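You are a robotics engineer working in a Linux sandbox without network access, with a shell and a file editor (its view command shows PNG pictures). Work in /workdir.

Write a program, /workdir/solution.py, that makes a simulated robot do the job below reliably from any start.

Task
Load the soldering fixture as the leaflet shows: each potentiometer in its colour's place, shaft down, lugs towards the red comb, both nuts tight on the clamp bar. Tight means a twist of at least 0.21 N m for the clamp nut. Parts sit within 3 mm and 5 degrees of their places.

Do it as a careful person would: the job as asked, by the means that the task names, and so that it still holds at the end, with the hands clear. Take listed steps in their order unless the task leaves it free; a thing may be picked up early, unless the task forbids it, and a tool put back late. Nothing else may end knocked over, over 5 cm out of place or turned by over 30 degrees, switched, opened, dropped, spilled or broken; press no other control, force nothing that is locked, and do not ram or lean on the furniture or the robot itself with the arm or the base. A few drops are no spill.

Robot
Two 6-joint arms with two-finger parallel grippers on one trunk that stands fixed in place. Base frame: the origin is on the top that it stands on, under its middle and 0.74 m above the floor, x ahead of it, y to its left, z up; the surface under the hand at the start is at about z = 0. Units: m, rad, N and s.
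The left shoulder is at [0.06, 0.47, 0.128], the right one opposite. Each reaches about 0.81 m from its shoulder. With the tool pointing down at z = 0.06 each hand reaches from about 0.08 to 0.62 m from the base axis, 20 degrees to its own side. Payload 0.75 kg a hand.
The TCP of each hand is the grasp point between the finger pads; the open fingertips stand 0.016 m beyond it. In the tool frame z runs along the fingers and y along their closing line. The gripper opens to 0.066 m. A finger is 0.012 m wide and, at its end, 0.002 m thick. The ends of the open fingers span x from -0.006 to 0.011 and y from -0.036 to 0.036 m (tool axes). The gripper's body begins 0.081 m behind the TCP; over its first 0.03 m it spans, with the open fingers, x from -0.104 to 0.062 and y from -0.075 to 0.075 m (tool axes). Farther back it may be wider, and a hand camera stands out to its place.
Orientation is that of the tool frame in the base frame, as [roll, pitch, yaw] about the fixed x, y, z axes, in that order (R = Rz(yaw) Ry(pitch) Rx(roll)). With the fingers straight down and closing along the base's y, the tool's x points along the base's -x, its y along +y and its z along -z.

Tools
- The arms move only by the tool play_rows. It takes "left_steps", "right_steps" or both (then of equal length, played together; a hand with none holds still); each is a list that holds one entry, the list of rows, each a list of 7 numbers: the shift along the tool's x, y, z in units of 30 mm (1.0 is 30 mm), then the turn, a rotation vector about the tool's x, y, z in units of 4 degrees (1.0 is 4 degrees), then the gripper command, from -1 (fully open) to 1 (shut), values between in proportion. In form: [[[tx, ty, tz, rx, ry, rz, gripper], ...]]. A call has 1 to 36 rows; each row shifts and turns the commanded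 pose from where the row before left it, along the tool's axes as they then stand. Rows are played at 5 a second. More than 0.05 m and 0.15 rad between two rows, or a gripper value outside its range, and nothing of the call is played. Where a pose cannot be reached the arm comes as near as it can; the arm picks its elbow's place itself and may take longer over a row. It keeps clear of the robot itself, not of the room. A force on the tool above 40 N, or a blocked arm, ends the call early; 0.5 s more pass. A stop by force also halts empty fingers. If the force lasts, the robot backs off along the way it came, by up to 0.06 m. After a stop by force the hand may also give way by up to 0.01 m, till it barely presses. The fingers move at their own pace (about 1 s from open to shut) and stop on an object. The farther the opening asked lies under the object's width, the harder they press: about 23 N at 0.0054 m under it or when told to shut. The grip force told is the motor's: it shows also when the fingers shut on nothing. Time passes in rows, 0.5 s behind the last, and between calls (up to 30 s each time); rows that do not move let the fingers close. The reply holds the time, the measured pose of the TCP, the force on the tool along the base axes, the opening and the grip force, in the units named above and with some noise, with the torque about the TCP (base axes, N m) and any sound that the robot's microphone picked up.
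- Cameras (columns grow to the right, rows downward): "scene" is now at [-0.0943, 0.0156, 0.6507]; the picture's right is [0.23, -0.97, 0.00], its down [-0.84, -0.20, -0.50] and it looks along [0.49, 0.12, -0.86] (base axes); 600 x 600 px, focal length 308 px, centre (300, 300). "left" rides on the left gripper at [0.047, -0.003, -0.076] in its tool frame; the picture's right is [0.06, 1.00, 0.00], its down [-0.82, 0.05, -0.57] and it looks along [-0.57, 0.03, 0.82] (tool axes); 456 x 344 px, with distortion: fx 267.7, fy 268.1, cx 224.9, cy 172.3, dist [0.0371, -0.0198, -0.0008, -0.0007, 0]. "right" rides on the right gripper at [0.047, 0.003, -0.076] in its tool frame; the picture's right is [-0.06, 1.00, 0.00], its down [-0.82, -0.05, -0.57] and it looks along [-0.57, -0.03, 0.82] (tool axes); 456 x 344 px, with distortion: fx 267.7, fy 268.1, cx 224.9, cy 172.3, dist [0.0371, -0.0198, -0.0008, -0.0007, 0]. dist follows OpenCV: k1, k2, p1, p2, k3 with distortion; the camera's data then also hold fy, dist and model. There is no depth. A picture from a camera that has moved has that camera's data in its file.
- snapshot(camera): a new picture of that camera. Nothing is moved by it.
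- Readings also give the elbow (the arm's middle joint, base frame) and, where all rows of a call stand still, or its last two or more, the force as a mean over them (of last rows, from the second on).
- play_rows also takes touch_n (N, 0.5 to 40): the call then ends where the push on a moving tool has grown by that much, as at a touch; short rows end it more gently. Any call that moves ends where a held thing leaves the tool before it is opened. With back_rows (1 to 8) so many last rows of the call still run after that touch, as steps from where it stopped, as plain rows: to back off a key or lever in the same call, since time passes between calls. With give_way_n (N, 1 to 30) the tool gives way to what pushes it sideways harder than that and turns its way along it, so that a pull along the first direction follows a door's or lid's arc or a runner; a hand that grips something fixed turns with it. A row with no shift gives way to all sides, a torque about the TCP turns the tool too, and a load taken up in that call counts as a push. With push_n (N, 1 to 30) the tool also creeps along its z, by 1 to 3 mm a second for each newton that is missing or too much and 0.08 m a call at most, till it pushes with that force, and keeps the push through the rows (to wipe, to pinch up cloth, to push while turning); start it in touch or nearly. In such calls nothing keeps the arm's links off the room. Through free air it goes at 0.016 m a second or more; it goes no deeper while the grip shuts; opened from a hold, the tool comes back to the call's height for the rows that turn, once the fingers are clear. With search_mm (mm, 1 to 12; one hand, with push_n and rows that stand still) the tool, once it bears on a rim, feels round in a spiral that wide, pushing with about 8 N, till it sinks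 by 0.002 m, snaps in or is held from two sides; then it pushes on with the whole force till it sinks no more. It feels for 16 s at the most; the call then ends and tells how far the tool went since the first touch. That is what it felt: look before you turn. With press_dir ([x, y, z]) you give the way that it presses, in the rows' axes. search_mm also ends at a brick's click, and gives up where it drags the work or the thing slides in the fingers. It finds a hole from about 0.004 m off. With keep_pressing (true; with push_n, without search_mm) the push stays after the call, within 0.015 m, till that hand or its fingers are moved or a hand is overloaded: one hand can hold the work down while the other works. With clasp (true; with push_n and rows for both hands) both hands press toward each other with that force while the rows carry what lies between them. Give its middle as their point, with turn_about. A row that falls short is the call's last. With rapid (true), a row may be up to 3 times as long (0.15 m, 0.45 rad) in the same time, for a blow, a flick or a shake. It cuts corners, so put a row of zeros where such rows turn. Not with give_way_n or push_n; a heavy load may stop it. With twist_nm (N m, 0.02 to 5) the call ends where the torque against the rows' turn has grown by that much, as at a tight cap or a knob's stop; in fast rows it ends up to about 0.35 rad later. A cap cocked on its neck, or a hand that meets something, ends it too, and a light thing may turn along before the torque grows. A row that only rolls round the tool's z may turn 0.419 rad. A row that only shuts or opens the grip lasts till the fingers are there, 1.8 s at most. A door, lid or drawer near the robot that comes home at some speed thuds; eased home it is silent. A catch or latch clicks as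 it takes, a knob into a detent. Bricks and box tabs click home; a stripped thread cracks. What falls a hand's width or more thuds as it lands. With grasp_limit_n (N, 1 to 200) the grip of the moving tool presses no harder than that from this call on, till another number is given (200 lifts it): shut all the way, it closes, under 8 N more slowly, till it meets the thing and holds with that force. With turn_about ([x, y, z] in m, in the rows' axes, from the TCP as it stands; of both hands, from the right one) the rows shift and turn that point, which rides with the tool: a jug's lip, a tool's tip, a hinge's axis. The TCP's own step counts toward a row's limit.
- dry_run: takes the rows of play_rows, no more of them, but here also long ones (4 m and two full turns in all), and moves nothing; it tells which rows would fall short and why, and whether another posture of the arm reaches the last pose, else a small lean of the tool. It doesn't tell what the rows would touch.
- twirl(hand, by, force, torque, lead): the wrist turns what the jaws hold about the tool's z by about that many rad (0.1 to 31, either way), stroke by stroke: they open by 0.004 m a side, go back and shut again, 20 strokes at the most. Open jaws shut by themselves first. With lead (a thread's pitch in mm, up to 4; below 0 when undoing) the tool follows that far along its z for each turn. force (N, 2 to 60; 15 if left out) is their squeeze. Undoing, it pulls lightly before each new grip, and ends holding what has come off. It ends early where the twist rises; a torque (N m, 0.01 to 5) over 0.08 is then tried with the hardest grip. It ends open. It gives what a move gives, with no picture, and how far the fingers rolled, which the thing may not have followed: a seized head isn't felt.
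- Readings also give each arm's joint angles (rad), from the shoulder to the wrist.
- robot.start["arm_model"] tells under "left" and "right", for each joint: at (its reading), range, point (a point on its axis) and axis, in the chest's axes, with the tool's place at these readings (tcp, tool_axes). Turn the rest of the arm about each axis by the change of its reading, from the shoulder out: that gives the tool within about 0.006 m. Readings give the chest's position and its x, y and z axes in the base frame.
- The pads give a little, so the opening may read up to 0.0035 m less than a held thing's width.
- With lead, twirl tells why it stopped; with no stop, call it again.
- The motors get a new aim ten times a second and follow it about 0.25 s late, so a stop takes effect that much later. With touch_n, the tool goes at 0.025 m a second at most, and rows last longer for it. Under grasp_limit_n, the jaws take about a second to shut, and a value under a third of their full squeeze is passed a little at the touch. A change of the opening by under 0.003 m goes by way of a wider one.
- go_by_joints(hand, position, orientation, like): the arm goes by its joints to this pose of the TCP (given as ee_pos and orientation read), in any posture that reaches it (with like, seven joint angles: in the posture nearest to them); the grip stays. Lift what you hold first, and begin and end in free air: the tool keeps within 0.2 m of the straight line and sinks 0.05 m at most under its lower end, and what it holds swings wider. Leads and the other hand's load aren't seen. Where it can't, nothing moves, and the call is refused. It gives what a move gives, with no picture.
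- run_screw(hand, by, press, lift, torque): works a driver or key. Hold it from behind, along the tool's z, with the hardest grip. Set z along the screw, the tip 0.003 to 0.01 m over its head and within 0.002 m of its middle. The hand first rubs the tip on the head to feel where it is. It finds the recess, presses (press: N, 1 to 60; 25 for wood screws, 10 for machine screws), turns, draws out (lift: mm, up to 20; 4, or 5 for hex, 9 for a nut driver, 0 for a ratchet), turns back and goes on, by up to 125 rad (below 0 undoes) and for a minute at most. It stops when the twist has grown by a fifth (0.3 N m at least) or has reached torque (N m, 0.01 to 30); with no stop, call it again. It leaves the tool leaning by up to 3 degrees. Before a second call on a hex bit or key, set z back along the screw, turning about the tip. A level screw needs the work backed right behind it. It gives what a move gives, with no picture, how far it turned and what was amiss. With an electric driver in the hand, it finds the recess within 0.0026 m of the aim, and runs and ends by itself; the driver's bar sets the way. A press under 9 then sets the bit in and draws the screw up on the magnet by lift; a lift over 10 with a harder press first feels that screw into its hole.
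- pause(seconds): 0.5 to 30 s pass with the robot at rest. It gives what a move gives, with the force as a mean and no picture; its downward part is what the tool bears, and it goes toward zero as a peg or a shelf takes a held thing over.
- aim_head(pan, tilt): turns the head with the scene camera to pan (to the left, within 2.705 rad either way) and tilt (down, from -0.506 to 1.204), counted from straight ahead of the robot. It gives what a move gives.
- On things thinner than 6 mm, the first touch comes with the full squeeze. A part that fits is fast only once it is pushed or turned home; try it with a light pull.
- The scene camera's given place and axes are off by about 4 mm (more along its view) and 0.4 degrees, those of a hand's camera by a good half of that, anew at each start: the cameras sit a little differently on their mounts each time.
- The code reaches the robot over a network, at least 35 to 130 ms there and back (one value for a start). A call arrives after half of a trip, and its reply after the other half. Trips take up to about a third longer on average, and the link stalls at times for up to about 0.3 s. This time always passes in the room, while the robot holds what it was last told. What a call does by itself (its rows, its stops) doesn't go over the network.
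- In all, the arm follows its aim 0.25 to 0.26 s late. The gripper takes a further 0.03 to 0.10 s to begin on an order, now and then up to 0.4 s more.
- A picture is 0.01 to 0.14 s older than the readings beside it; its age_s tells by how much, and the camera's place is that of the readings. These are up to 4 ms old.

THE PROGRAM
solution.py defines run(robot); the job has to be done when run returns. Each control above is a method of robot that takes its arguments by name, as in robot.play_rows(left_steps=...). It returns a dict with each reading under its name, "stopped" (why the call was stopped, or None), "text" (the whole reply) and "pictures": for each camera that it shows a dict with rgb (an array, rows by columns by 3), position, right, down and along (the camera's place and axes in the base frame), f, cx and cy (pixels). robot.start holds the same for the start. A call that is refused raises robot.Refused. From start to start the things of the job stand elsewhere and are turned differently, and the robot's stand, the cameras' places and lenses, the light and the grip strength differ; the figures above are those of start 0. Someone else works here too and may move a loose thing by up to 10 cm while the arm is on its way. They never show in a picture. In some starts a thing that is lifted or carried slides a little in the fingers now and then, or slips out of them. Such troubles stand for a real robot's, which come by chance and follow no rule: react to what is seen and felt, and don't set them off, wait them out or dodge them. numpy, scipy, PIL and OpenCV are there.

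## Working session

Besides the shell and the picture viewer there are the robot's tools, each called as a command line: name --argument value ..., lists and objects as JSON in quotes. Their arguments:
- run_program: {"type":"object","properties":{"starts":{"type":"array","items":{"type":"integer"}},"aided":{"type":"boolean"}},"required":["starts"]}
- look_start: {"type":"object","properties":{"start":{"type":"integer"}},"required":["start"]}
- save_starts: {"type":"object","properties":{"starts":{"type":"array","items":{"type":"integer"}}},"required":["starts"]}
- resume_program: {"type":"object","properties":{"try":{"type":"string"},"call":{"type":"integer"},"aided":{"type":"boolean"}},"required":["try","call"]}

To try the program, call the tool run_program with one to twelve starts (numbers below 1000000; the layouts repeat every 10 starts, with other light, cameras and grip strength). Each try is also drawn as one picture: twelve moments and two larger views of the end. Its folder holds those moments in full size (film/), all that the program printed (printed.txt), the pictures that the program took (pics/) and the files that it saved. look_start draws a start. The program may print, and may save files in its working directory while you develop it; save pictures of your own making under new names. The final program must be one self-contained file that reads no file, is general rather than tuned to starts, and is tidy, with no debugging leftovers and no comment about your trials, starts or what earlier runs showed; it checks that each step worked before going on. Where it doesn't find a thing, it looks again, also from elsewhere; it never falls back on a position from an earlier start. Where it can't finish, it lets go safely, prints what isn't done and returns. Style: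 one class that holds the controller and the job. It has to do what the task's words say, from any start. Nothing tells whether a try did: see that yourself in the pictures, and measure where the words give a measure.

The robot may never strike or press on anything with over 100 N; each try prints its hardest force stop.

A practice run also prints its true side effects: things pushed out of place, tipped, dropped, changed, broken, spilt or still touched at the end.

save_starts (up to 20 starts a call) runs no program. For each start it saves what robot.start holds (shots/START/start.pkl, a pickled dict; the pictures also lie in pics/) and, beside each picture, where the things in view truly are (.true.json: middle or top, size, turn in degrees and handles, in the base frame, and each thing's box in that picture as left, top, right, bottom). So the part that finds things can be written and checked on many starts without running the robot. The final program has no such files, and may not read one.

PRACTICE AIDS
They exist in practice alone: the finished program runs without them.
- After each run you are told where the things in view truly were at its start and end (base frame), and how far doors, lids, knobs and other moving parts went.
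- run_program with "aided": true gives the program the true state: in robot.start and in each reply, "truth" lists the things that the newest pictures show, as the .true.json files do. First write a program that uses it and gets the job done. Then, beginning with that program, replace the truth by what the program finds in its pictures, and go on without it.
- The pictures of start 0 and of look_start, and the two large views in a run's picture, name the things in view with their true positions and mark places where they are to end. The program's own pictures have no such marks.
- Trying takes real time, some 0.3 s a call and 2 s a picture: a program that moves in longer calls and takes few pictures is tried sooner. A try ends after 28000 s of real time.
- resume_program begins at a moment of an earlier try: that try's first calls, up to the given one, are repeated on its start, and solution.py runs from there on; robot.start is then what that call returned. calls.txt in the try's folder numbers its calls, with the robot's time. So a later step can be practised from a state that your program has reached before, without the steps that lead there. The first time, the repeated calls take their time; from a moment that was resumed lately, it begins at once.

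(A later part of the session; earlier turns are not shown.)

```bash
cd /workdir && sed -n 270,469p src/20_class.py; sed -n 1,70p src/25_find.py
```

```text
    def bodies(self, skip):
        """(pose, bulk) of all that is known but the arms and things named in `skip`."""
        vague = set(self.unexamined()) - set(BARS)
        found = [(self.pose(name), self.UNKNOWN_POT_BULK if name in vague else self.shapes[thing.kind])
                 for name, thing in self.things.items() if name not in skip]
        found += [(np.eye(4), self.TRUNK_BULK)] + [(self.footing(side) @ shift(*arm.shoulder[:2]), self.BASE_BULK)
                                                   for side, arm in self.arms.items()]
        return found + [body for hand in SIDE if hand not in skip for body in self.arm_bodies(hand)]

    def hidden(self, origin, points, skip):
        """Which of these points in the room lie behind a known thing or an arm."""
        covered = np.zeros(len(points), bool)
        for pose, body in self.bodies(skip):
            to_local = inverse(pose)
            boxes = body.boxes + np.array([[0.6], [-0.6]]) * MM
            covered |= crossings(apply(to_local, origin), apply(to_local, points), boxes).min(axis=1) < 0.999
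        return covered

    def uncovered(self, view, skip=()):
        """The pixels that no arm or known thing covers, but for those in `skip`."""
        free, to_camera = self.free_pixels(view), inverse(self.eye(view))
        for pose, body in self.bodies([view.camera, *skip]):
            for corners in body.boxes:
                points = apply(to_camera @ pose, box(*corners.T))
                if points[:, 2].min() < 0.01 < points[:, 2].max():
                    points = apply(to_camera @ pose, bulk([corners / MM], 15).cloud)
                if len(points := points[points[:, 2] > 0.01]):
                    cv2.fillConvexPoly(free, cv2.convexHull(np.int32(self.pixels(view, points).round())), 0)
        return free

    # ------------------------------------------------------------------ matching outlines

    def outline(self, view, name):
        """The visible outline of a thing: pixels, outward normals and how the unknowns move them."""
        thing = self.things[name]
        model, eye = self.shapes[thing.kind], self.eye(view)
        relative = inverse(eye) @ self.pose(name)
        origin = inverse(relative)[:3, 3]
        if name == "nest" and ((quarter := quarter_of(unit(origin * (0, 1, 1)) + self.pose(name)[2, :3])) or not thing.examined):
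            model = self.shapes["nest", quarter]
        sight = model.at - origin
        index = np.flatnonzero(np.sum(sight * model.face_a, 1) * np.sum(sight * model.face_b, 1) < 0)
        points = apply(relative, model.at[index])
        pixel = self.pixels(view, points)
        along = self.pixels(view, apply(relative, model.at[index] + model.along[index])) - pixel
        outward = unit(np.cross(sight[index], model.along[index]))
        outward *= np.sign(np.sum(outward * (model.face_a + model.face_b)[index], 1))[:, None]
        outward *= np.linalg.norm(sight[index], axis=1)[:, None] / view.focal[0]
        beside = model.at[index] + 1.5 * outward
        free = self.free_pixels(view) if not thing.kind.startswith("finger") else np.pad(
            np.ones(np.subtract(view.rgb.shape[:2], 8)), 4)
        column, row = np.clip(pixel.round(), 0, np.subtract(free.shape[::-1], 1)).astype(int).T
        keep = (points[:, 2] > 0.02) & (free[row, column] > 0) & (model.rank[index] < np.linalg.norm(along, axis=1) / 2)
        behind = crossings(origin, model.at[index] + 0.4 * outward, model.boxes + np.array([[0.05], [-0.05]]) * MM)
        behind[model.owner[index, None] == np.arange(len(model.boxes))] = np.inf
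        keep &= behind.min(axis=1) > np.where(model.owner[index] < 0, max(0.98, 1 - 0.008 / np.linalg.norm(origin)), 2)
        if thing.kind in COLOURS:
            keep &= (model.owner[index] >= 0) | (unit(sight[index])[:, 2] < -0.45)
        keep[keep] = ~self.hidden(eye[:3, 3], apply(self.pose(name), beside[keep]), [view.camera, name, *self.unexamined()])
        index, points, pixel = index[keep], points[keep], pixel[keep]
        normal = unit(along[keep][:, ::-1] * (1, -1))
        normal *= np.sign(np.sum(normal * (self.pixels(view, apply(relative, beside[keep])) - pixel), 1))[:, None]
        pull = np.column_stack([normal, -np.sum(normal * points[:, :2], 1) / points[:, 2]]) * view.focal[0] / points[:, 2:]
        return SimpleNamespace(name=name, view=view, pixel=pixel, normal=normal, tone=model.tone[index],
                               crosswise=np.abs(unit(model.along[index])[:, 0]) < 0.5,
                               rough=np.hypot(1, KNURL * (thing.kind == "nut") * view.focal[0] / points[:, 2]),
                               rows=np.hstack([pull, np.cross(points, pull)]),
                               twists=adjoint(inverse(eye)) @ (self.thing_twists(name) - self.eye_twists(view)))

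    def scan(self, edge, reach):
        """Reads the picture across each outline point: offsets, how well a sharp edge fits there, and its steepness."""
        offsets = np.arange(-reach - 5, reach + 5.1, 0.5)
        grid = edge.pixel[:, None] + offsets[:, None] * edge.normal[:, None]
        sideways = 0.7 * edge.normal[:, None, ::-1] * (1, -1)
        rgb = sum(cv2.remap(edge.view.rgb, np.float32(grid + k * sideways), None, cv2.INTER_LINEAR,
                            borderMode=cv2.BORDER_REPLICATE) for k in (-1, 0, 1)) / 3
        light = (rgb / 140) ** GAMMA
        fits = np.zeros((len(grid), len(offsets) - 18))
        for tone in set(edge.tone):
            level = tone_of(rgb[edge.tone == tone], tone)
            step, slope = level[:, 6:-12] - level[:, 12:-6], level[:, :-18] - level[:, 18:]
            if tone == "shiny":
                step, slope = np.where(step < 0, -0.8, 1) * [step, slope]
            fits[edge.tone == tone] = step - np.maximum(slope - step, 0) * 0.6
        if not self.things[edge.name].kind.startswith("finger"):
            fits *= cv2.remap(self.free_pixels(edge.view, 2), np.float32(grid[:, 9:-9]), None, cv2.INTER_NEAREST)
        return offsets[9:-9], fits, np.linalg.norm(light[:, 10:-8] - light[:, 8:-10], axis=2)

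    def find_edges(self, edge, limit):
        """Sets each outline point's distance to the edge that it most likely is, and the trust in that."""
        spread = np.sqrt(np.sum(edge.rows @ (edge.twists @ self.covariance @ edge.twists.T) * edge.rows, 1))
        spread = np.maximum(np.minimum(spread, limit), edge.rough)
        offsets, fits, steep = self.scan(edge, int(2.5 * spread.max() + 1))
        peak = np.zeros(steep.shape, bool)
        peak[:, 1:-1] = (steep[:, 1:-1] >= steep[:, :-2]) & (steep[:, 1:-1] > steep[:, 2:])
        fits = cv2.dilate(fits, np.ones((1, 5)))
        score = peak * np.clip(fits, 0, 0.8) * np.exp(-0.25 * (offsets / spread[:, None]) ** 2)
        rows, best = np.arange(len(score)), np.clip(score.argmax(axis=1), 1, len(offsets) - 2)
        before, at, after = (steep[rows, best + k] for k in (-1, 0, 1))
        edge.gap = offsets[best] + 0.25 * np.clip((before - after) / np.minimum(before - 2 * at + after, -1e-6), -1, 1)
        edge.trust = peak[rows, best] * np.clip(fits[rows, best] * 4 - 0.6, 0, 1)
        edge.spread = spread

    def search(self, edges):
        """Moves the state to the best of many draws from its uncertainty, for outlines that may be far off."""
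        values, vectors = np.linalg.eigh(self.covariance)
        root = vectors * np.sqrt(np.maximum(values, 0))
        moves = [edge.rows @ edge.twists @ root for edge in edges]
        _, sizes, basis = np.linalg.svd(np.vstack(moves), full_matrices=False)
        basis = basis[sizes > 0.7 * np.sqrt(sum(map(len, moves)))]
        if not len(basis):
            return
        moves = [move @ basis.T for move in moves]
        scans = [self.scan(edge, int(min(3.5 * np.linalg.norm(move, axis=1).max() + 3, 70))) for edge, move in zip(edges, moves)]
        draws, width = self.random.normal(size=(1500, len(basis))) * 1.2, 1.0
        for _ in range(7):
            score = -0.004 * np.sum(draws ** 2, axis=1)
            for move, (offsets, fits, _) in zip(moves, scans):
                blur = max(0.6 * width * np.sqrt(np.mean(np.sum(move ** 2, 1))), 1)
                thin = slice(None, None, len(move) // 120 + 1)
                field = cv2.GaussianBlur(np.clip(fits[thin], 0, 0.7), (int(3 * blur) * 2 + 1, 1), blur) * max(blur / 3, 1)
                place = np.clip((draws @ move[thin].T - offsets[0]) * 2, 0, len(offsets) - 1).round().astype(int)
                score += field[np.arange(len(field)), place].mean(axis=1) * len(move) / sum(map(len, moves))
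            best = draws[np.argsort(-score)[:30]]
            width *= 0.55
            draws = np.vstack([best, np.repeat(best, 25, axis=0) + self.random.normal(size=(750, len(basis))) * width * 0.6])
        self.state = self.state + root @ (best[0] @ basis)

    def outlines(self, views, names):
        found = [self.outline(view, name) for view in views for name in names if self.in_sight(view, name)]
        return [edge for edge in found if len(edge.pixel) >= 10]

    def in_sight(self, view, name):
        if view.camera == "scene" and self.things[name].kind in COLOURS:
            return False
        points = apply(inverse(self.eye(view)) @ self.pose(name), self.shapes[self.things[name].kind].at[::7])
        pixels = self.pixels(view, points[points[:, 2] > 0.02])
        return np.any(np.all((pixels > 0) & (pixels < view.rgb.shape[1::-1]), axis=1))

    def refine(self, views, names, prior):
        """One robust Kalman update from the outlines; returns the new covariance and each thing's matching share."""
        spread = self.covariance
        edges, posterior = [], spread
        for limit in (4, 3, 1.5, 1):
            edges = self.outlines(views, names)
            for edge in edges:
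                self.find_edges(edge, limit)
            origin = self.state.copy()
            for cut in (2.5, 1.6, 1.0, 1.0):
                information, pull = np.zeros_like(spread), np.zeros(len(prior))
                for edge in edges:
                    edge.miss = edge.gap - edge.rows @ (edge.twists @ (self.state - origin))
                    weight = edge.trust * np.clip(1 - (edge.miss / (cut * (edge.spread + 0.3))) ** 2, 0, 1) ** 2
                    weight /= edge.view.noise ** 2 * (1 + len(weight) / 80)
                    bias = np.column_stack([edge.normal, np.ones(len(weight))]) * edge.view.bias
                    weighted = edge.rows.T * weight
                    weighted -= weighted @ bias @ np.linalg.solve(np.eye(3) + bias.T * weight @ bias, bias.T * weight)
                    information += edge.twists.T @ (weighted @ edge.rows) @ edge.twists
                    pull += edge.twists.T @ (weighted @ (edge.gap + edge.rows @ (edge.twists @ (origin - prior))))
                posterior = np.linalg.solve(np.eye(len(prior)) + spread @ information, spread)
                self.state = prior + posterior @ pull
        self.edges = edges
        return (posterior + posterior.T) / 2, {name: self.share([edge for edge in edges if edge.name == name])
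                                               for name in dict.fromkeys(edge.name for edge in edges)}

    def share(self, edges):
        """The share of one thing's outline that matches; a bar's long edges do not make up for its ends."""
        hits = np.concatenate([(edge.trust > 0.2) & (np.abs(edge.miss) < edge.rough) for edge in edges])
        ends = hits[np.concatenate([edge.crosswise for edge in edges])]
        return min(hits.mean(), ends.mean() + 0.25 if self.things[edges[0].name].kind in BARS and len(ends) > 12 else 1)

    def fit(self, views, names, *searches):
        """Refines the state from these pictures, after a wide search for each group of things in `searches`.

        Returns the matching share of each thing in sight. Things that match badly leave the state as it is.
        """
        prior = self.state.copy()
        for group in searches:
            if edges := self.outlines(views, group):
                self.search(edges)
        covariance, match = self.refine(views, names, prior)
        good = [name for name in match if match[name] >= self.MATCH]
        if not good:
            self.state, covariance = prior, self.covariance
        elif len(good) < len(match):
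            covariance, again = self.refine(views, good, prior)
            match.update(again)
        self.covariance = covariance
        return match

    def fit_fingers(self, view):
        """Finds how the hand's camera sits, from the open fingers."""
        names = [f"finger{s}" for s in (-1, 1)]
        for name, s in zip(names, (-1, 1)):
            self.put(name, name, shift(y=s * self.arms[view.camera].opening / 2), [0.1, 0.1, 0.1, 0.2, 0.2, 0.2], view.camera)
        match = self.fit([view], names, names)
        for name in names:
            self.forget(name)
        return min(match.values(), default=0)

    # ------------------------------------------------------------------ finding things

    def on_bench(self, points, margin=0.0):
        x, y = apply(inverse(self.pose("plate")), points).T[:2] / MM
        return (BENCH_X[0] + margin < x) & (x < BENCH_X[1] - margin) & (BENCH_Y[0] + margin < y) & (y < BENCH_Y[1] - margin)

    def plan_view(self, view, height, skip):
        """The picture laid on a level plane in cells of 2 mm: colours, which cells show, and where they are."""
        x, y = np.meshgrid(np.arange(-0.12, 0.7, 2 * MM), np.arange(-0.42, 0.68, 2 * MM))
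        cells = np.stack([x, y, np.full_like(x, height)], axis=-1)
        pixels = np.float32(self.pixels(view, apply(inverse(self.eye(view)), cells)))
        shown = cv2.remap(self.uncovered(view, skip), pixels, None, cv2.INTER_NEAREST) > 0
        if "plate" in self.things:
            shown &= self.on_bench(cells.reshape(-1, 3), -30).reshape(x.shape)
        return cv2.remap(view.rgb, pixels, None, cv2.INTER_LINEAR), shown, cells

    def pattern(self, kind, rgb, table):
        """Spots on a block (x and y in mm, weight) and a field over the plan view on which they add up where it lies."""
        if kind == "nest":
            dark = tone_of(rgb, "dark")
            spots = [(x, 0, 1 / 14) for x in (-STUD_X, *PLACES_X[:-1], STUD_X)] + [(x + 15.5, 0, -1 / 14) for x in PLACES_X[:-1]]
            spots += [(x + s * 8.8, -11.5, 1 / 45) for x in PLACES_X for s in ENDS]
            field = 5 * (cv2.GaussianBlur(dark, (0, 0), 0.8) - cv2.GaussianBlur(dark, (0, 0), 2.5))
            tinted = cv2.dilate(np.uint8(tone_of(rgb, "wood") > 0.7), np.ones((3, 3)))
            return np.array(spots), np.clip(field, 0, 1 - tinted)
        low, high = self.shapes["nest" if kind == "blank" else kind].boxes[0] / MM * (1, 0.8 if kind == "blank" else 1, 1)
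        x, y = np.meshgrid(np.arange(low[0] - 13, high[0] + 14, 2), np.arange(low[1] - 13, high[1] + 14, 2))
        outside = np.maximum.reduce([low[0] - x, x - high[0], low[1] - y, y - high[1]])
        weights = (outside < 0) / np.sum(outside < 0) - (outside > 4) / np.sum(outside > 4)
        tone = {"plate": "dark", "rack": "wood", "comb": "red", "clamp": "orange", "blank": "shiny"}[kind]
        field = 1.3 * (tone_of(rgb, tone) - tone_of(table, tone))
        if kind == "plate":
            field = 0.7 * field - 0.25
        if kind == "clamp":
            field -= 2 * np.maximum(tone_of(rgb, "red") - 0.6, 0)
        if kind == "comb":
            field -= np.maximum(tone_of(rgb, "green") + 0.6, 0)
        if kind == "blank":
            light = np.uint8(np.clip(rgb.min(axis=2), 0, 255))
            field = 4 * np.log((light + 8.0) / (cv2.morphologyEx(light, cv2.MORPH_OPEN, np.ones((19, 19))) + 8.0)) - 0.2
        return np.column_stack([x.ravel(), y.ravel(), weights.ravel()]), np.clip(field, 0, 1)

    def best_pattern(self, view, kind, height, skip):
        """The score and level pose at which a block's pattern fits best at this height; "blank" is the nest bar's side."""
        rgb, shown, cells = self.plan_view(view, height, [*skip, *self.named("nut", *COLOURS)])
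        spots, field = self.pattern(kind, rgb, np.median(rgb[shown], axis=0))
        field, best = np.float32(np.where(shown, field, 0 if kind == "nest" else 0.25)), (-np.inf, None)
        for yaw in {"plate": np.arange(-130, -50, 2), "nest": np.arange(0, 360, 1.5)}.get(kind, np.arange(-90, 90, 2.5)) * DEG:
            kernel = np.zeros((221, 221), np.float32)
            column, row = (apply(spin(z=yaw), spots * (0.5, 0.5, 0))[:, :2] + 110).round().astype(int).T
            np.add.at(kernel, (row, column), spots[:, 2])
            scores = cv2.filter2D(field, -1, kernel, borderType=cv2.BORDER_CONSTANT)
            _, score, _, (column, row) = cv2.minMaxLoc(scores)
            if score > best[0]:
                best = (score, frame(cells[row, column], (0, 0, yaw)))
        return best

    def find_block(self, view, kind, former=0.0):
        """Looks for the plate, the rack or a bar anywhere on the table and notes it if its outline fits there,
        and no worse than it did at its former place."""
        height, before = self.shapes[kind].boxes[0, 1, 2] * (1 if kind == "nest" else 0.8), self.belief()
        score, pose = self.best_pattern(view, kind, height, [kind, "plate", *set(BARS) - set(self.loose(*BARS))])
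        self.put(kind, kind, shift(z=-height) @ pose, [4, 4, 0.05, 0.05, 0.05, 1.2])
        if score < 0.25 or self.fit([view], [kind], [kind]).get(kind, 0) < max(self.MATCH, former - 0.03):
            if former < self.MATCH:
                self.forget(kind)
            else:
                self.come_back(before)
        return kind in self.things
```

```bash
cd /workdir && cat src/35_plan.py src/40_look.py
```

```text
    # ------------------------------------------------------------------ keeping clear

    def reach(self, hand, pose):
        """Joint angles for this tool pose, or None if there are none that work well."""
        q = self.joints_for(hand, pose)
        return q if q is not None and np.all((self.POSTURES[:, 0] < q) & (q < self.POSTURES[:, 1])) else None

    def radius(self, hand, pose):
        return np.linalg.norm((pose[:3, 3] - self.arms[hand].shoulder)[:2])

    def whim(self, pose):
        """A cost for tool poses like those of this step's setbacks, and a random one, so that another way gets tried."""
        alike = sum(np.linalg.norm((pose - other)[:2, 3]) < 0.04 and np.sum(pose[:3, :3] * other[:3, :3]) > 2.87
                    for other in self.setbacks)
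        return 2 * alike + self.random.random() * min(len(self.setbacks), 4)

    def load_of(self, hand):
        return next((name for name, thing in self.things.items() if thing.hand == hand), None)

    def scenery(self):
        """(pose, bulk) of the walls, of what stands along them, and of the leaflet with the space behind it."""
        bench, leaflet = (self.pose(name) if name in self.things else shift(z=-2) for name in ("plate", "leaflet"))
        return [(bench, self.WALLS_BULK), (bench, self.CLUTTER_BULK), (leaflet, self.LEAFLET_BULK)]

    def room(self, hand, skip=()):
        """What this arm must not meet: the walls alone, and everything."""
        scenery = self.scenery()
        return merged(scenery[:1]), merged(scenery + self.bodies([hand, self.load_of(hand), "leaflet", *skip]))

    def gaps(self, hand, q, room, opening, load=None):
        """How clear the arm's links and the hand with its load are of the room, and how high the hand is."""
        upper_arm, forearm, gripper = self.arm_bodies(hand, q, opening)
        carried = [gripper] + ([(gripper[0] @ self.local_pose(load), self.shapes[self.things[load].kind])] if load else [])
        foot, spread = (*self.arms[hand].shoulder[:2], 0.022), np.maximum((opening - 0.04) / 2, [-0.0065] * 2 + [0] * 3)
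        shy = np.linalg.norm(apply(self.links(hand, q)[-1], self.KEEP_OFF[:, :3]) - foot, axis=1) - self.KEEP_OFF[:, 3] - spread
        return np.array([min(distance(*upper_arm, room[0]), distance(*forearm, room[1]), *shy),
                         min(distance(*body, room[1]) for body in carried),
                         min(apply(pose, body.cloud)[:, 2].min() for pose, body in carried)])

    def rows_between(self, hand, start, goal):
        """How many rows a move by the joints takes."""
        step = inverse(self.links(hand, start)[-1]) @ self.links(hand, goal)[-1]
        return max(np.linalg.norm(step[:3, 3]) / 0.04, np.linalg.norm(turn_of(step)) / 0.125, np.abs(goal - start).max() / 0.135)

    def waypoints(self, hand, start, goal, scatter):
        """Places to pass through: above both ends, farther in and out, in the open between them, and scattered about these."""
        found = []
        for q, out, up in product((start, goal), (0, 0.05, 0.12, -0.06, -0.14), (0.025, 0.07, 0.15)):
            found.append(self.reach(hand, shift(out * np.cos(q[0]), out * np.sin(q[0]), up) @ self.tool(hand, q)))
        for share, radius, height in product((0, 0.5, 1), (0.3, 0.42), (0.15, 0.27)):
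            base = start[0] + share * (goal[0] - start[0])
            place = (*self.arms[hand].shoulder[:2] + radius * np.array([np.cos(base), np.sin(base)]), height)
            if (q := self.reach(hand, tool_down(place, base))) is not None:
                found += [np.r_[q[:5], roll] for roll in {0: [start[5]], 1: [goal[5]]}.get(share, [start[5], goal[5]])]
        farthest = max(LIFTING_REACH, self.radius(hand, self.tool(hand, goal)) + MM) if self.load_of(hand) == "nest" else np.inf
        found = [q for q in found if q is not None]
        if scatter:
            found += [np.clip(q + scatter * self.random.normal(size=6), *self.POSTURES.T) for q in found + [start, goal] * 8]
        return [q for q in found if self.radius(hand, self.tool(hand, q)) < farthest]

    def route(self, hand, goal, margin, scatter):
        """The quickest chain of joint moves to a goal that keeps a margin (less near its ends), or None."""
        start, opening, room, load = self.arms[hand].q, self.arms[hand].opening, self.room(hand), self.load_of(hand)
        ends = [(self.tool(hand, q)[:3, 3], self.gaps(hand, q, room, opening, load)) for q in (start, goal)]

        def clear(q):
            place = self.tool(hand, q)[:3, 3]
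            need = np.min([gaps - MM + 12 * margin * np.linalg.norm(place - end) * np.array([0.3, 1, 3]) for end, gaps in ends]
                          + [(margin, margin, 0.036 + margin)], axis=0)
            return np.all(self.gaps(hand, q, room, opening, load) >= need)

        def passable(a, b):
            count = int(self.rows_between(hand, a, b) * 2.5) + 3
            shares = sorted((np.arange(count) + 0.5) / count, key=lambda share: share * count * 0.618 % 1)
            return all(clear(a + (b - a) * share) for share in [0.03, 0.97, *shares])

        if passable(start, goal):
            return [start, goal]
        nodes = [start, goal, *filter(clear, self.waypoints(hand, start, goal, scatter))]
        costs = np.array([[self.rows_between(hand, a, b) + 3 for b in nodes] for a in nodes])
        costs[0, 1], passed = np.inf, set()
        while (before := dijkstra(costs, indices=0, return_predecessors=True)[1])[1] >= 0:
            chain = [1]
            while chain[0]:
                chain.insert(0, before[chain[0]])
            for edge in set(zip(chain, chain[1:])) - passed:
                if not passable(nodes[edge[0]], nodes[edge[1]]):
                    costs[edge] = costs[edge[::-1]] = np.inf
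                    break
                passed.add(edge)
            else:
                return [nodes[index] for index in chain]
        return None

    def travel(self, hand, pose, opening=None):
        """Brings the tool to a pose by a clear way; an empty hand may narrow before that or widen after it."""
        arm, self.goal = self.arms[hand], pose
        if not arm.aim_known:
            self.regain_aim(hand)
        if opening and opening < arm.opening - 1.5 * MM:
            self.grip(hand, opening)
        goal = self.joints_for(hand, pose)
        chains = (self.route(hand, goal, margin * MM, scatter) for margin, scatter in ((18, 0), (9, 0.06), (4, 0.1), (4, 0.2)))
        if goal is None or not (chain := next(filter(None, chains), None)):
            raise RuntimeError(f"the {hand} arm has no clear way")
        care = 1.6 if self.load_of(hand) == "nest" else 1
        self.glide(hand, [a + (b - a) * share for a, b in zip(chain, chain[1:])
                          for share in ramp(max(care * self.rows_between(hand, a, b), 1.1))])
        if opening and opening > arm.opening + 1.5 * MM:
            self.grip(hand, opening)

    def park(self, hand):
        """Takes an arm to its side, out of the other's way and the head's view."""
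        pose = tool_down((0.33, 0.42 * SIDE[hand], 0.28), 0)
        if np.abs(twist_of(inverse(self.tool(hand)) @ pose) / in_units([40, 40, 40, 20, 20, 20])).max() > 1:
            self.travel(hand, pose)

    def park_both(self):
        for hand in ("right", "left"):
            self.park(hand)

    # ------------------------------------------------------------------ looking

    def view(self, camera):
        return self.make_view(camera, self.robot.snapshot(camera=camera)["pictures"][camera])

    def look(self, views, name=None):
        """Fits everything known to these pictures, with a wider search for one thing."""
        names = [each for each in self.things if each not in ("leaflet", *self.unexamined())]
        large = [each for each in names if each in ("plate", "rack", *BARS) and each != name and not self.things[each].hand]
        match = self.fit(views, names, large, [name] if name else [])
        if name in match and self.things[name].kind in COLOURS and self.best_twin(name, self.pot_judge(views, name))[1] > 0.25:
            match[name] = 0
        return match

    def face(self, hand, point, span, headings=range(0, 360, 30), leans=(0, 15, -15, 30, -30, 45), skip=(), anew=False):
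        """Brings a hand's camera to see a point from a distance, in the open part of its picture; `anew`: from another side."""
        mount, options, room = self.mount(hand), [], self.room(hand)
        sight = mount[:3, 3] + span * np.array([-np.sin(17 * DEG), 0, np.cos(17 * DEG)])
        side = unit((self.tool(hand) @ mount)[:3, 3] - point)
        for heading, lean, farther in product(headings, leans, (0, 0.035, 0.08)):
            pose = tool_down(point, heading * DEG, lean * DEG) @ shift(*-sight * (1 + farther / span))
            if (q := self.reach(hand, pose)) is not None:
                change = np.arccos(min(side @ unit((pose @ mount)[:3, 3] - point), 1))
                cost = self.rows_between(hand, self.arms[hand].q, q) + abs(lean - leans[0]) / 2 + farther / 0.003
                cost += 200 * self.hidden((pose @ mount)[:3, 3], np.array([point]), [hand, *skip])[0]
                options.append((cost + 2 * anew * max(32 - change / DEG, 0) + 5 * self.whim(pose), q, pose))
        for _, q, pose in sorted(options, key=lambda option: option[0]):
            if np.all(self.gaps(hand, q, room, FULL_OPENING) > (0.012, 0.02, 0.05)):
                return self.travel(hand, pose, FULL_OPENING)
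        raise RuntimeError(f"the {hand} camera has no clear view")

    def calibrate(self, hand):
        """Looks at the bench in several postures, so that the arm's errors become known."""
        plate = self.pose("plate")
        if hand == "left":
            plans = [((-170, -25), 0.3, 0, 0), ((-160, -25), 0.22, -90, 15), ((-160, -25), 0.19, 60, -15), ((150, -25), 0.2, -60, 20)]
        else:
            plans = [((230, -50), 0.3, 60, 0), ((170, -30), 0.22, 90, 20), ((270, -60), 0.2, 0, -10), ((250, -90), 0.2, 160, 0)]
        self.park(self.other(hand))
        good = 0
        for place, span, heading, lean in plans:
            self.face(hand, apply(plate, np.array([*place, 30]) * MM), span, [heading + turn for turn in (0, 30, -30, 60, -60)],
                      [lean + more for more in (0, 15, -15, 30)], self.named(*COLOURS, "nut"))
            view = self.view(hand)
            large = self.named("plate", "rack", *BARS)
            good += max(self.fit([view], large + self.named("nut"), large).values(), default=0) > 0.7
        if good < 2:
            raise RuntimeError(f"the {hand} camera's pictures do not fit the bench")

    def survey(self):
        """Looks over the bench from the head: notes the parts that are new or have moved, forgets those gone."""
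        view = self.view("scene")
        match = self.look([view])
        for kind in reversed(BARS):
            if kind not in self.things or not self.things[kind].seated:
                self.find_block(view, kind, match.get(kind, 0))
        for name in self.named("nut"):
            if not self.things[name].seated and match.get(name, 0) < 0.7:
                self.forget(name)
        for name in self.handled.intersection(self.loose(*BARS)):
            self.things[name].examined = False
        step = self.open_step()
        if step and step.kind == "nut" and not step.part:
            self.start_nut(self.new_name("nut"), step)
            if self.fit([view], [step.part]).get(step.part, 0) < 0.7:
                self.drop_nut(step)
        self.spot_pots(view)
        self.spot_nuts(view)

    def seek(self, kind):
        """Looks for a missing part from the head, then with the hands' cameras all over the bench."""
        self.park_both()
        self.survey()
        if kind in BARS and kind not in self.things:
            self.hunt(self.view("scene"), kind)
        for x, y in ((0, -40), (-170, 60), (-300, 0), (-170, -150), (0, -200), (40, 110), (200, -180), (220, 60), (350, -100)):
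            if self.loose(kind):
                return
            hand = "left" if x < 100 else "right"
            self.park(self.other(hand))
            try:
                self.face(hand, apply(self.pose("plate"), (x * MM, y * MM, 0.02)), 0.27, skip=list(self.things))
            except RuntimeError as trouble:
                print("trouble:", trouble)
                continue
            view = self.view(hand)
            self.look([view])
            self.spot_pots(view)
            self.spot_nuts(view)
            if kind in BARS:
                self.hunt(view, kind)
        if not self.loose(kind):
            raise RuntimeError(f"no loose {kind} part is in sight")

    def hunt(self, view, bar):
        """Examines what looks most like a bar in a picture; it may lie in any way, also on the fixture."""
        score, pose = self.best_pattern(view, "blank" if bar == "nest" else bar, 0.03, ["plate", *BARS])
        if score > 0.35:
            self.put(bar, bar, pose @ shift(z=-HEIGHT[bar] * MM), [0] * 6)
            with suppress(RuntimeError):
                self.examine(bar)

    def examine(self, name):
        """Finds how a potentiometer or bar lies, from close by. It is forgotten if that fails."""
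        kind, found = self.things[name].kind, False
        hand = "left" if self.radius("left", self.pose(name)) < 0.62 else "right"
        self.things[name].examined = False
        try:
            found = (self.examine_bar if name in BARS else self.examine_pot)(hand, name)
        finally:
            if not found and name in self.things:
                self.forget(name)
        if not found:
            raise RuntimeError(f"a {kind} part was not where it had been seen")

    def examine_pot(self, hand, name):
        """Looks at a potentiometer from two sides."""
        self.park(self.other(hand))
        views = []
        while name in self.things and len(views) < 2:
            for view in views:
                self.keep(view)
            self.face(hand, apply(self.pose(name), BODY), 0.145, skip=self.named(*COLOURS), anew=bool(views))
            views.append(self.view(hand))
            self.look(views[-1:])
            self.spot_pots(views[-1])
        return name in self.things and self.identify(views, name)

    def examine_bar(self, hand, name):
        """Looks at a bar from the head, and across each of its halves."""
        self.park_both()
        pose, views = self.pose(name), [self.view("scene")]
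        headings = np.arctan2(pose[1, 0], pose[0, 0]) / DEG + np.array([90, -90, 60, -60, 120, -120])
        for end in ENDS:
            for view in views[1:]:
                self.keep(view)
            with suppress(RuntimeError):
                self.face(hand, apply(pose, (end * 0.085, 0, 0.015)), 0.19, headings, (15, 30, 0, 45), list(self.things))
                views.append(self.view(hand))
                self.look(views[-1:])
        return len(views) > 1 and self.identify_bar(views, name)
```

```bash
cd /workdir && sed -n 1,290p src/50_handle.py
```

```text
    # ------------------------------------------------------------------ choosing how to move a part

    @staticmethod
    def other(hand):
        return "right" if hand == "left" else "left"

    def wide(self, name):
        """The opening with which the fingers pass a part's sides."""
        return (section(name, self.quarter(name))[0] if name in BARS else WIDTH[self.things[name].kind] * MM) + 11 * MM

    def strain(self, hand, tool, opening, room, rise=0.028):
        """The cost of coming down to a tool pose with the fingers this far open; infinite if that cannot be done."""
        least, gaps = np.array([5, 1, 2] if len(self.setbacks) < 2 else [0, -2, 1]) * MM, np.inf
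        if lean_of(tool) > 56 * DEG or abs(tool[2, 1]) > 0.72:
            return np.inf
        for height in (0, rise):
            q = self.reach(hand, shift(z=height) @ tool)
            if q is None or np.any((gaps := np.minimum(gaps, self.gaps(hand, q, room, opening))) <= least):
                return np.inf
        tight, stretched = np.maximum(1 - gaps / (0.018, 0.005, 0.003), 0) @ (4, 5, 2), max(0.9 - q[2], 0) * 5
        return (lean_of(tool) / 0.4) ** 2 + tight + stretched + 0.1 * abs(q[5]) + self.whim(tool)

    def holds(self, hand, name, pose, among, room, rise=0.028):
        """The cost of each grasp with which a hand can come down on a part at this pose."""
        ways = grasps(self.things[name].kind)
        costs = {k: self.strain(hand, pose @ ways[k].pose, self.wide(name), room, rise) + ways[k].cost for k in among}
        return {k: cost for k, cost in costs.items() if cost < np.inf}

    def takes(self, name, pose, rooms):
        """For each hand the cost of each grasp with which it can lift a part from this pose."""
        found = {}
        for hand in SIDE:
            spare = LIFTING_REACH - self.radius(hand, pose) if name == "nest" else 1
            among = range(len(grasps(self.things[name].kind)) if spare > 0 else 0)
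            found[hand] = {k: cost + max(4 - spare / 0.005, 0) for k, cost in self.holds(hand, name, pose, among, rooms[hand]).items()}
        return found

    def drag(self, name, rooms):
        """The best move that drags a bar, gripped anywhere, over the free table to where a hand can lift it; or None."""
        pose, body, others = self.pose(name), self.shapes[name], rooms["left"][1]
        least, best = min(distance(pose, body, others) - MM, 0.012), (np.inf, None)
        grips = [(self.strain(hand, pose @ grasp.pose, self.wide(name), rooms[hand]) + grasp.cost, hand, grasp)
                 for hand, grasp in product(SIDE, bar_grasps(name, (0, *PLACES_X)))]
        grips = sorted((grip for grip in grips if grip[0] < np.inf), key=lambda grip: grip[0])
        for length, angle in product(np.arange(0.02, 0.21, 0.02), np.arange(0, 360, 15) * DEG):
            if not grips or length / 0.015 > best[0]:
                break
            way = length * unit(apply(spin(z=angle), pose[:3, 0] * (1, 1, 0)))
            if any(distance(shift(*share * way) @ pose, body, others) <= least for share in np.arange(1, 0, -0.008 / length)):
                continue
            spot = shift(*way) @ pose
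            cost = min((cost for costs in self.takes(name, spot, rooms).values() for cost in costs.values()), default=np.inf)
            for _, hand, grasp in grips:
                total = cost + length / 0.015 + abs(grasp.pinch[0, 3] * np.sin(angle)) / 0.02
                if total < best[0] and all(self.strain(hand, shift(*share * way) @ pose @ grasp.pose, self.wide(name), rooms[hand]) < np.inf
                                           for share in np.arange(1, 0, -0.02 / length)):
                    best = (total, Move(hand, grasp, way=way))
                    break
        return best[1]

    def elbow_room(self, skip, height):
        """A function that tells how far points on the table are from all that stands higher than this."""
        cell, corner, free = 4 * MM, np.array([-0.3, -0.6]), np.ones((320, 300), np.uint8)
        for pose, body in self.bodies([*SIDE, *skip]) + self.scenery():
            for corners in (apply(pose, box(*spans.T)) for spans in body.boxes):
                if corners[:, 2].min() < 0.05 and corners[:, 2].max() > height:
                    cv2.fillConvexPoly(free, cv2.convexHull(np.int32((corners[:, :2] - corner) / cell)), 0)
        gaps = cv2.distanceTransform(free, cv2.DIST_L2, 5).T * cell
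        return lambda points: gaps[tuple(np.int32((points[..., :2] - corner) / cell).T)].T

    def spots(self, name, hand, skip=()):
        """Free poses on the table that this hand and the left one reach, the better ones first."""
        kind, room = self.things[name].kind, self.elbow_room([name, *skip], 0)
        places = np.array([(x, y, 0) for x, y in product(np.arange(0.05, 0.55, 0.012), np.arange(-0.25, 0.5, 0.012))])
        places = places[self.on_bench(places, 40)]
        radii = np.array([np.linalg.norm((places - self.arms[each].shoulder)[:, :2], axis=1) for each in ("left", hand)])
        strain = np.maximum(np.abs(radii - 0.42) - 0.11, 0).sum(axis=0) / 0.03
        if kind not in BARS:
            strain += np.maximum(0.15 - self.elbow_room([name], 0.07)(places), 0) / 0.03
            strain += (hand == "left") * np.maximum(0.2 - places[:, 1], 0) / 0.06
        if kind == "nest":
            spare = np.minimum(LIFTING_REACH - radii[0], LOWERING_REACH - radii[1])
            strain = np.where(spare > 0, np.maximum(0.05 - spare, 0) / 0.015, np.inf)
        turns, options = [spin(x=self.quarter(name) * np.pi / 2 if name in BARS else 0)], []
        if kind in COLOURS:
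            toppling = [spin(x=-115 * DEG)] * int(self.pose(name)[2, 2] < -0.5)
            turns = [turn @ shift(*-BODY) for turn in pot_rests()[:-1] + toppling]
        rests = [shift(z=-self.lowest(kind, turn)) @ turn for turn in turns]
        for rest, yaw in product(rests, np.arange(0, 360, 10 if kind in BARS else 45) * DEG):
            outline = apply(spin(z=yaw) @ rest, self.shapes[kind].cloud[::5])
            gap = room(places[:, None] + outline).min(axis=1)
            cost = np.where(gap > 0.012, strain + np.maximum((0.03 if kind in BARS else 0.06) - gap, 0) / 0.01, np.inf)
            cost += self.random.random(len(cost))
            options += [(cost[k], shift(*places[k]) @ spin(z=yaw) @ rest) for k in np.argsort(cost)[:3] if cost[k] < np.inf]
        return [pose for _, pose in sorted(options, key=lambda option: option[0])]

    def plan(self, name, step, skip=()):
        """The next move that brings a part nearer to its seat, or None."""
        kind = self.things[name].kind
        ways = grasps(kind)
        rooms = {hand: self.room(hand, [name, *SIDE, *skip]) for hand in SIDE}
        takes = self.takes(name, self.pose(name), rooms)
        if name in BARS and not any(takes.values()):
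            return self.drag(name, rooms)
        if name in BARS and self.quarter(name):
            _, hand, k = min((cost, hand, k) for hand in SIDE for k, cost in takes[hand].items())
            return Move(hand, ways[k])
        steep = [k for k, way in enumerate(ways) if lean_of(way.pose) < step.lean * DEG + 0.01 and not way.makeshift]
        seats = [(2 * cost + self.awkwardness(step, seat @ ways[k].pose), k, seat) for seat in step.seats
                 for k, cost in self.holds("left", name, self.pose(step.base) @ seat, steep, rooms["left"], step.rise + 0.012).items()]
        direct = [(cost + takes["left"][k], k, seat) for cost, k, seat in seats if k in takes["left"]]
        if direct:
            _, k, seat = min(direct, key=lambda option: option[0])
            return Move("left", ways[k], seat=seat)
        stages = [{k: cost for cost, k, _ in sorted(seats, key=lambda option: -option[0])}]
        if kind in COLOURS:
            best = min((lean_of(ways[k].pose) for k in (*takes["left"], *takes["right"])), default=0)
            stages += [{k: 0 for k, way in enumerate(ways) if lean_of(way.pose) < best - gain * DEG} for gain in (55, 15, -180)]
        return next(filter(None, (self.stopover(name, takes, rooms, wanted, skip) for wanted in stages if seats)), None)

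    def blocker(self, name, step):
        """A loose part that leaves no way for this one, or None."""
        ends = np.array([self.pose(name), self.pose(step.base) @ step.seats[0]])[:, :3, 3]
        skip = sorted(set(self.loose(*WIDTH)) - {name}, key=lambda each: np.linalg.norm(ends - self.pose(each)[:3, 3], axis=1).min())
        if not self.plan(name, step, skip):
            return None
        return next((other for count, other in enumerate(skip, 1) if self.plan(name, step, skip[:count])), None)

    def stopover(self, name, takes, rooms, wanted=None, skip=()):
        """The best move of a part to a spot on the table, or None."""
        if wanted is None:
            wanted = {k: way.cost for k, way in enumerate(grasps(self.things[name].kind))}
        options = [option for hand in SIDE if takes[hand]
                   for option in islice(self.stopovers(name, hand, takes[hand], wanted, rooms, skip), 10)]
        if not options:
            return None
        _, hand, k, spot = min(options, key=lambda option: option[0])
        return Move(hand, grasps(self.things[name].kind)[k], spot=spot)

    def stopovers(self, name, hand, takes, wanted, rooms, skip):
        """Spots where a hand can leave a part so that the left one gets a wanted grasp: cost, hand, grasp, spot."""
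        ways = grasps(self.things[name].kind)
        for rank, spot in enumerate(self.spots(name, hand, skip)):
            onward = [k for k in wanted if lean_of(spot @ ways[k].pose) < 56 * DEG]
            if onward and (puts := self.holds(hand, name, spot, takes, rooms[hand])):
                if again := self.holds("left", name, spot, onward, rooms["left"]):
                    k = min(puts, key=lambda k: puts[k] + takes[k])
                    later = min(again[j] + wanted[j] for j in again) - 1.5 * np.log(len(again))
                    yield puts[k] + takes[k] + later + 0.03 * rank, hand, k, spot

    def meeting(self, name):
        """Where the other hand can take a held bar by a face nearer to its top: the bar's pose and the number of that grasp."""
        thing, quarter, ways = self.things[name], self.quarter(name), grasps(name)
        giver, taker, options = thing.hand, self.other(thing.hand), []
        rooms = {hand: self.room(hand, [name, *SIDE]) for hand in SIDE}
        turns = {1: [-1], 2: ENDS, 3: [1]}[quarter]
        for turn, x, z, yaw in product(turns, (0.2, 0.24), (0.12, 0.17), np.arange(0, 360, 30) * DEG):
            pose = frame((x, 0, z), (0, 0, yaw)) @ spin(x=(quarter + turn / 2) * np.pi / 2)
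            q = self.reach(giver, self.carrying(name, pose))
            if q is None or np.any(self.gaps(giver, q, rooms[giver], self.arms[giver].opening, name) < 0.015):
                continue
            for k, way in enumerate(ways):
                if quarter_of(-way.pose[:3, 2]) == (quarter + turn) % 4 and way.pinch[0, 3] * thing.pinch[0, 3] < 0:
                    joints = [self.reach(taker, pose @ way.pose @ shift(z=-back)) for back in (0, 0.04)]
                    if all(each is not None for each in joints):
                        cramp = sum(np.maximum(0.3 - np.abs(each[:, None] - self.POSTURES), 0).sum() for each in (q, *joints))
                        cost = 10 * cramp + way.cost + 10 * z + self.whim(pose @ way.pose)
                        options.append((cost, pose, k, q, joints))
        for _, pose, k, q, joints in sorted(options, key=lambda option: option[0]):
            other = merged(self.arm_bodies(giver, q, self.wide(name) + 0.015))
            if all(np.all(self.gaps(taker, each, room, ways[k].width + 0.02) > (0.015, least, 0.04))
                   for each in joints for room, least in ((rooms[taker], 0.015), ((other, other), 0.008))):
                return pose, k
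        raise RuntimeError(f"the hands cannot meet to turn the {name} part over")

    @staticmethod
    def awkwardness(step, tool):
        """The camera best looks to the left: the other hand watches a bar's right end, and a nut gets a whole stroke."""
        return 4 * (1 - tool[0, 0]) if step.kind == "nut" else 2.0 * (step.kind in BARS and tool[0, 0] < 0)

    # ------------------------------------------------------------------ taking and leaving a part

    def confirm(self, hand, name):
        """Checks from just above that a part still lies where it was, and refines that."""
        kind = self.things[name].kind
        self.loosen(name, in_units([0.4, 0.4, 0.2, 0.2, 0.2, 0.3]))
        views = [self.view(camera) for camera in ([hand, "scene"] if kind in BARS else [hand])]
        if self.look(views, name).get(name, 0) < 0.62:
            self.things[name].examined = False
            raise RuntimeError(f"the {kind} part has been moved")

    def shut_on(self, hand, width, loosely=False):
        self.grip(hand, 0)
        if not -4.5 < (self.arms[hand].opening - width) / MM < (7 if loosely else 1.5):
            raise RuntimeError(f"the {hand} fingers did not shut on their part")

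    def clasp(self, hand, name, grasp):
        """Settles the open fingers round a part, shuts them, and notes the part as held, squared up between them."""
        kind, goal = self.things[name].kind, self.pose(name) @ grasp.pinch
        if self.settle(hand, inverse(grasp.pose) @ grasp.pinch, goal, [0.5, 0.35, 0.5, 0.7, 0.7, 0.7]) > 4.5 * MM:
            raise RuntimeError(f"the fingers did not get round the {kind} part")
        self.shut_on(hand, grasp.width, grasp.makeshift)
        pinch = inverse(self.tool(hand)) @ goal
        squared = frame(pinch[:3, 3] * (1, 0, 1), (0, turn_of(pinch)[1], 0))
        self.put(name, kind, squared @ inverse(grasp.pinch), [0] * 6, hand)
        self.things[name].pinch = grasp.pinch
        self.loosen(name, in_units([0.7, 0.25, 0.5, 0.3, 0.8, 0.3]), grasp.pinch)

    def take(self, hand, name, grasp):
        """Comes down on a part and grips it. Returns how it lay."""
        self.handled.add(name)
        self.park(self.other(hand))
        self.travel(hand, shift(z=0.028) @ self.pose(name) @ grasp.pose, self.wide(name))
        self.confirm(hand, name)
        key, pose = inverse(grasp.pose) @ grasp.pinch, self.pose(name)
        if np.linalg.norm((pose @ grasp.pinch - self.tool(hand) @ key)[:2, 3]) > 2.5 * MM:
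            self.line(hand, shift(z=0.024) @ pose @ grasp.pose)
        self.line(hand, shift(z=1 * MM) @ pose @ grasp.pose)
        if (self.tool(hand) @ key - pose @ grasp.pinch)[2, 3] > 5 * MM:
            raise RuntimeError(f"the fingers met something above the {self.things[name].kind} part")
        self.clasp(hand, name, grasp)
        return pose

    def carry_out(self, name, move):
        """Takes a part for a move and, unless it is bound for its seat, leaves it on the table again."""
        hand, kind = move.hand, self.things[name].kind
        pose = self.take(hand, name, move.grasp)
        if move.way is not None:
            self.line(hand, shift(*move.way) @ self.tool(hand), 0.006, touching=True)
            return self.release(name, shift(*(self.pose(name) - pose)[:2, 3]) @ pose)
        threaded = kind not in COLOURS and self.on_fixture(name)
        self.line(hand, shift(z=max(0.028, threaded * ((STUD_TOP + 8) * MM - self.lowest(kind, pose)))) @ self.tool(hand))
        if move.seat is None:
            self.put_down(name, self.turn_over(name) if move.spot is None else move.spot)

    def turn_over(self, name):
        """Passes a held bar to the other hand, a quarter turn nearer to upright. Returns a spot to set it on."""
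        giver, taker = self.things[name].hand, self.other(self.things[name].hand)
        pose, k = self.meeting(name)
        grasp = grasps(name)[k]
        self.travel(giver, self.carrying(name, pose))
        self.check_load(name, [giver, "scene"])
        self.travel(taker, self.pose(name) @ grasp.pose @ shift(z=-0.04), grasp.width + 0.02)
        self.check_load(name, [giver, taker])
        try:
            self.line(taker, self.pose(name) @ grasp.pose @ shift(z=-0.03))
            self.line(taker, self.pose(name) @ grasp.pose, 0.008)
            self.clasp(taker, name, grasp)
        finally:
            empty = self.other(self.things[name].hand)
            if self.arms[empty].grip > 0.99:
                self.grip(empty, self.arms[empty].opening + 0.026)
            self.line(empty, self.tool(empty) @ shift(z=-0.04))
            self.park(empty)
        if not (move := self.stopover(name, {taker: {k: 0}, giver: {}}, {hand: self.room(hand, [name, *SIDE]) for hand in SIDE})):
            raise RuntimeError(f"there is no free spot for the {name} part")
        return move.spot

    def carrying(self, name, pose):
        """The tool pose at which a held part has this pose."""
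        return pose @ inverse(self.local_pose(name))

    def check_load(self, name, cameras, swing=0.5):
        """Measures a held part, which may have slid or swung (degrees) in the fingers, and the things about it."""
        thing, views, held = self.things[name], [self.view(camera) for camera in cameras], self.local_pose(name)
        self.loosen(name, in_units([2 if thing.kind in BARS else 0.25, 0.05, 0.25, 0.05, swing, 0.05]), thing.pinch)
        match = self.look(views, name).get(name, 0)
        change = twist_of(inverse(held @ thing.pinch) @ self.local_pose(name) @ thing.pinch) / in_units([1.2] * 3 + [2.5] * 3)
        if match < 0.75 or (thing.kind in COLOURS and np.abs(change).max() > 1):
            before = self.belief()
            self.loosen(name, in_units([5, 0.3, 4, 0.5, 6, 0.5]), thing.pinch)
            if (wider := self.fit(views, [name], [name]).get(name, 0)) < match + (0.08 if match < 0.75 else -0.02):
                self.come_back(before)
            if max(match, wider) < self.MATCH:
                raise RuntimeError(f"the {thing.kind} part has shifted in the fingers")

    def release(self, name, pose):
        """Lets go of a part that rests at this pose and lifts the hand off it."""
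        hand, kind = self.things[name].hand, self.things[name].kind
        self.grip(hand, self.wide(name))
        self.put(name, kind, pose, [1.5, 1.5, 0.2, 0.2, 0.2, 1])
        self.line(hand, shift(z=0.028) @ self.tool(hand))

    def lower(self, name, pose):
        """Sets a held part down on what bears it at this pose. Returns how far above that it stays."""
        hand = self.things[name].hand
        for beyond in (1.2, 3, 5):
            self.line(hand, self.carrying(name, shift(z=-beyond * MM) @ pose), 0.005, touching=True)
            height = (self.pose(name) - pose)[2, 3]
            if height < 0.6 * MM or self.arms[hand].push > self.TOUCH:
```

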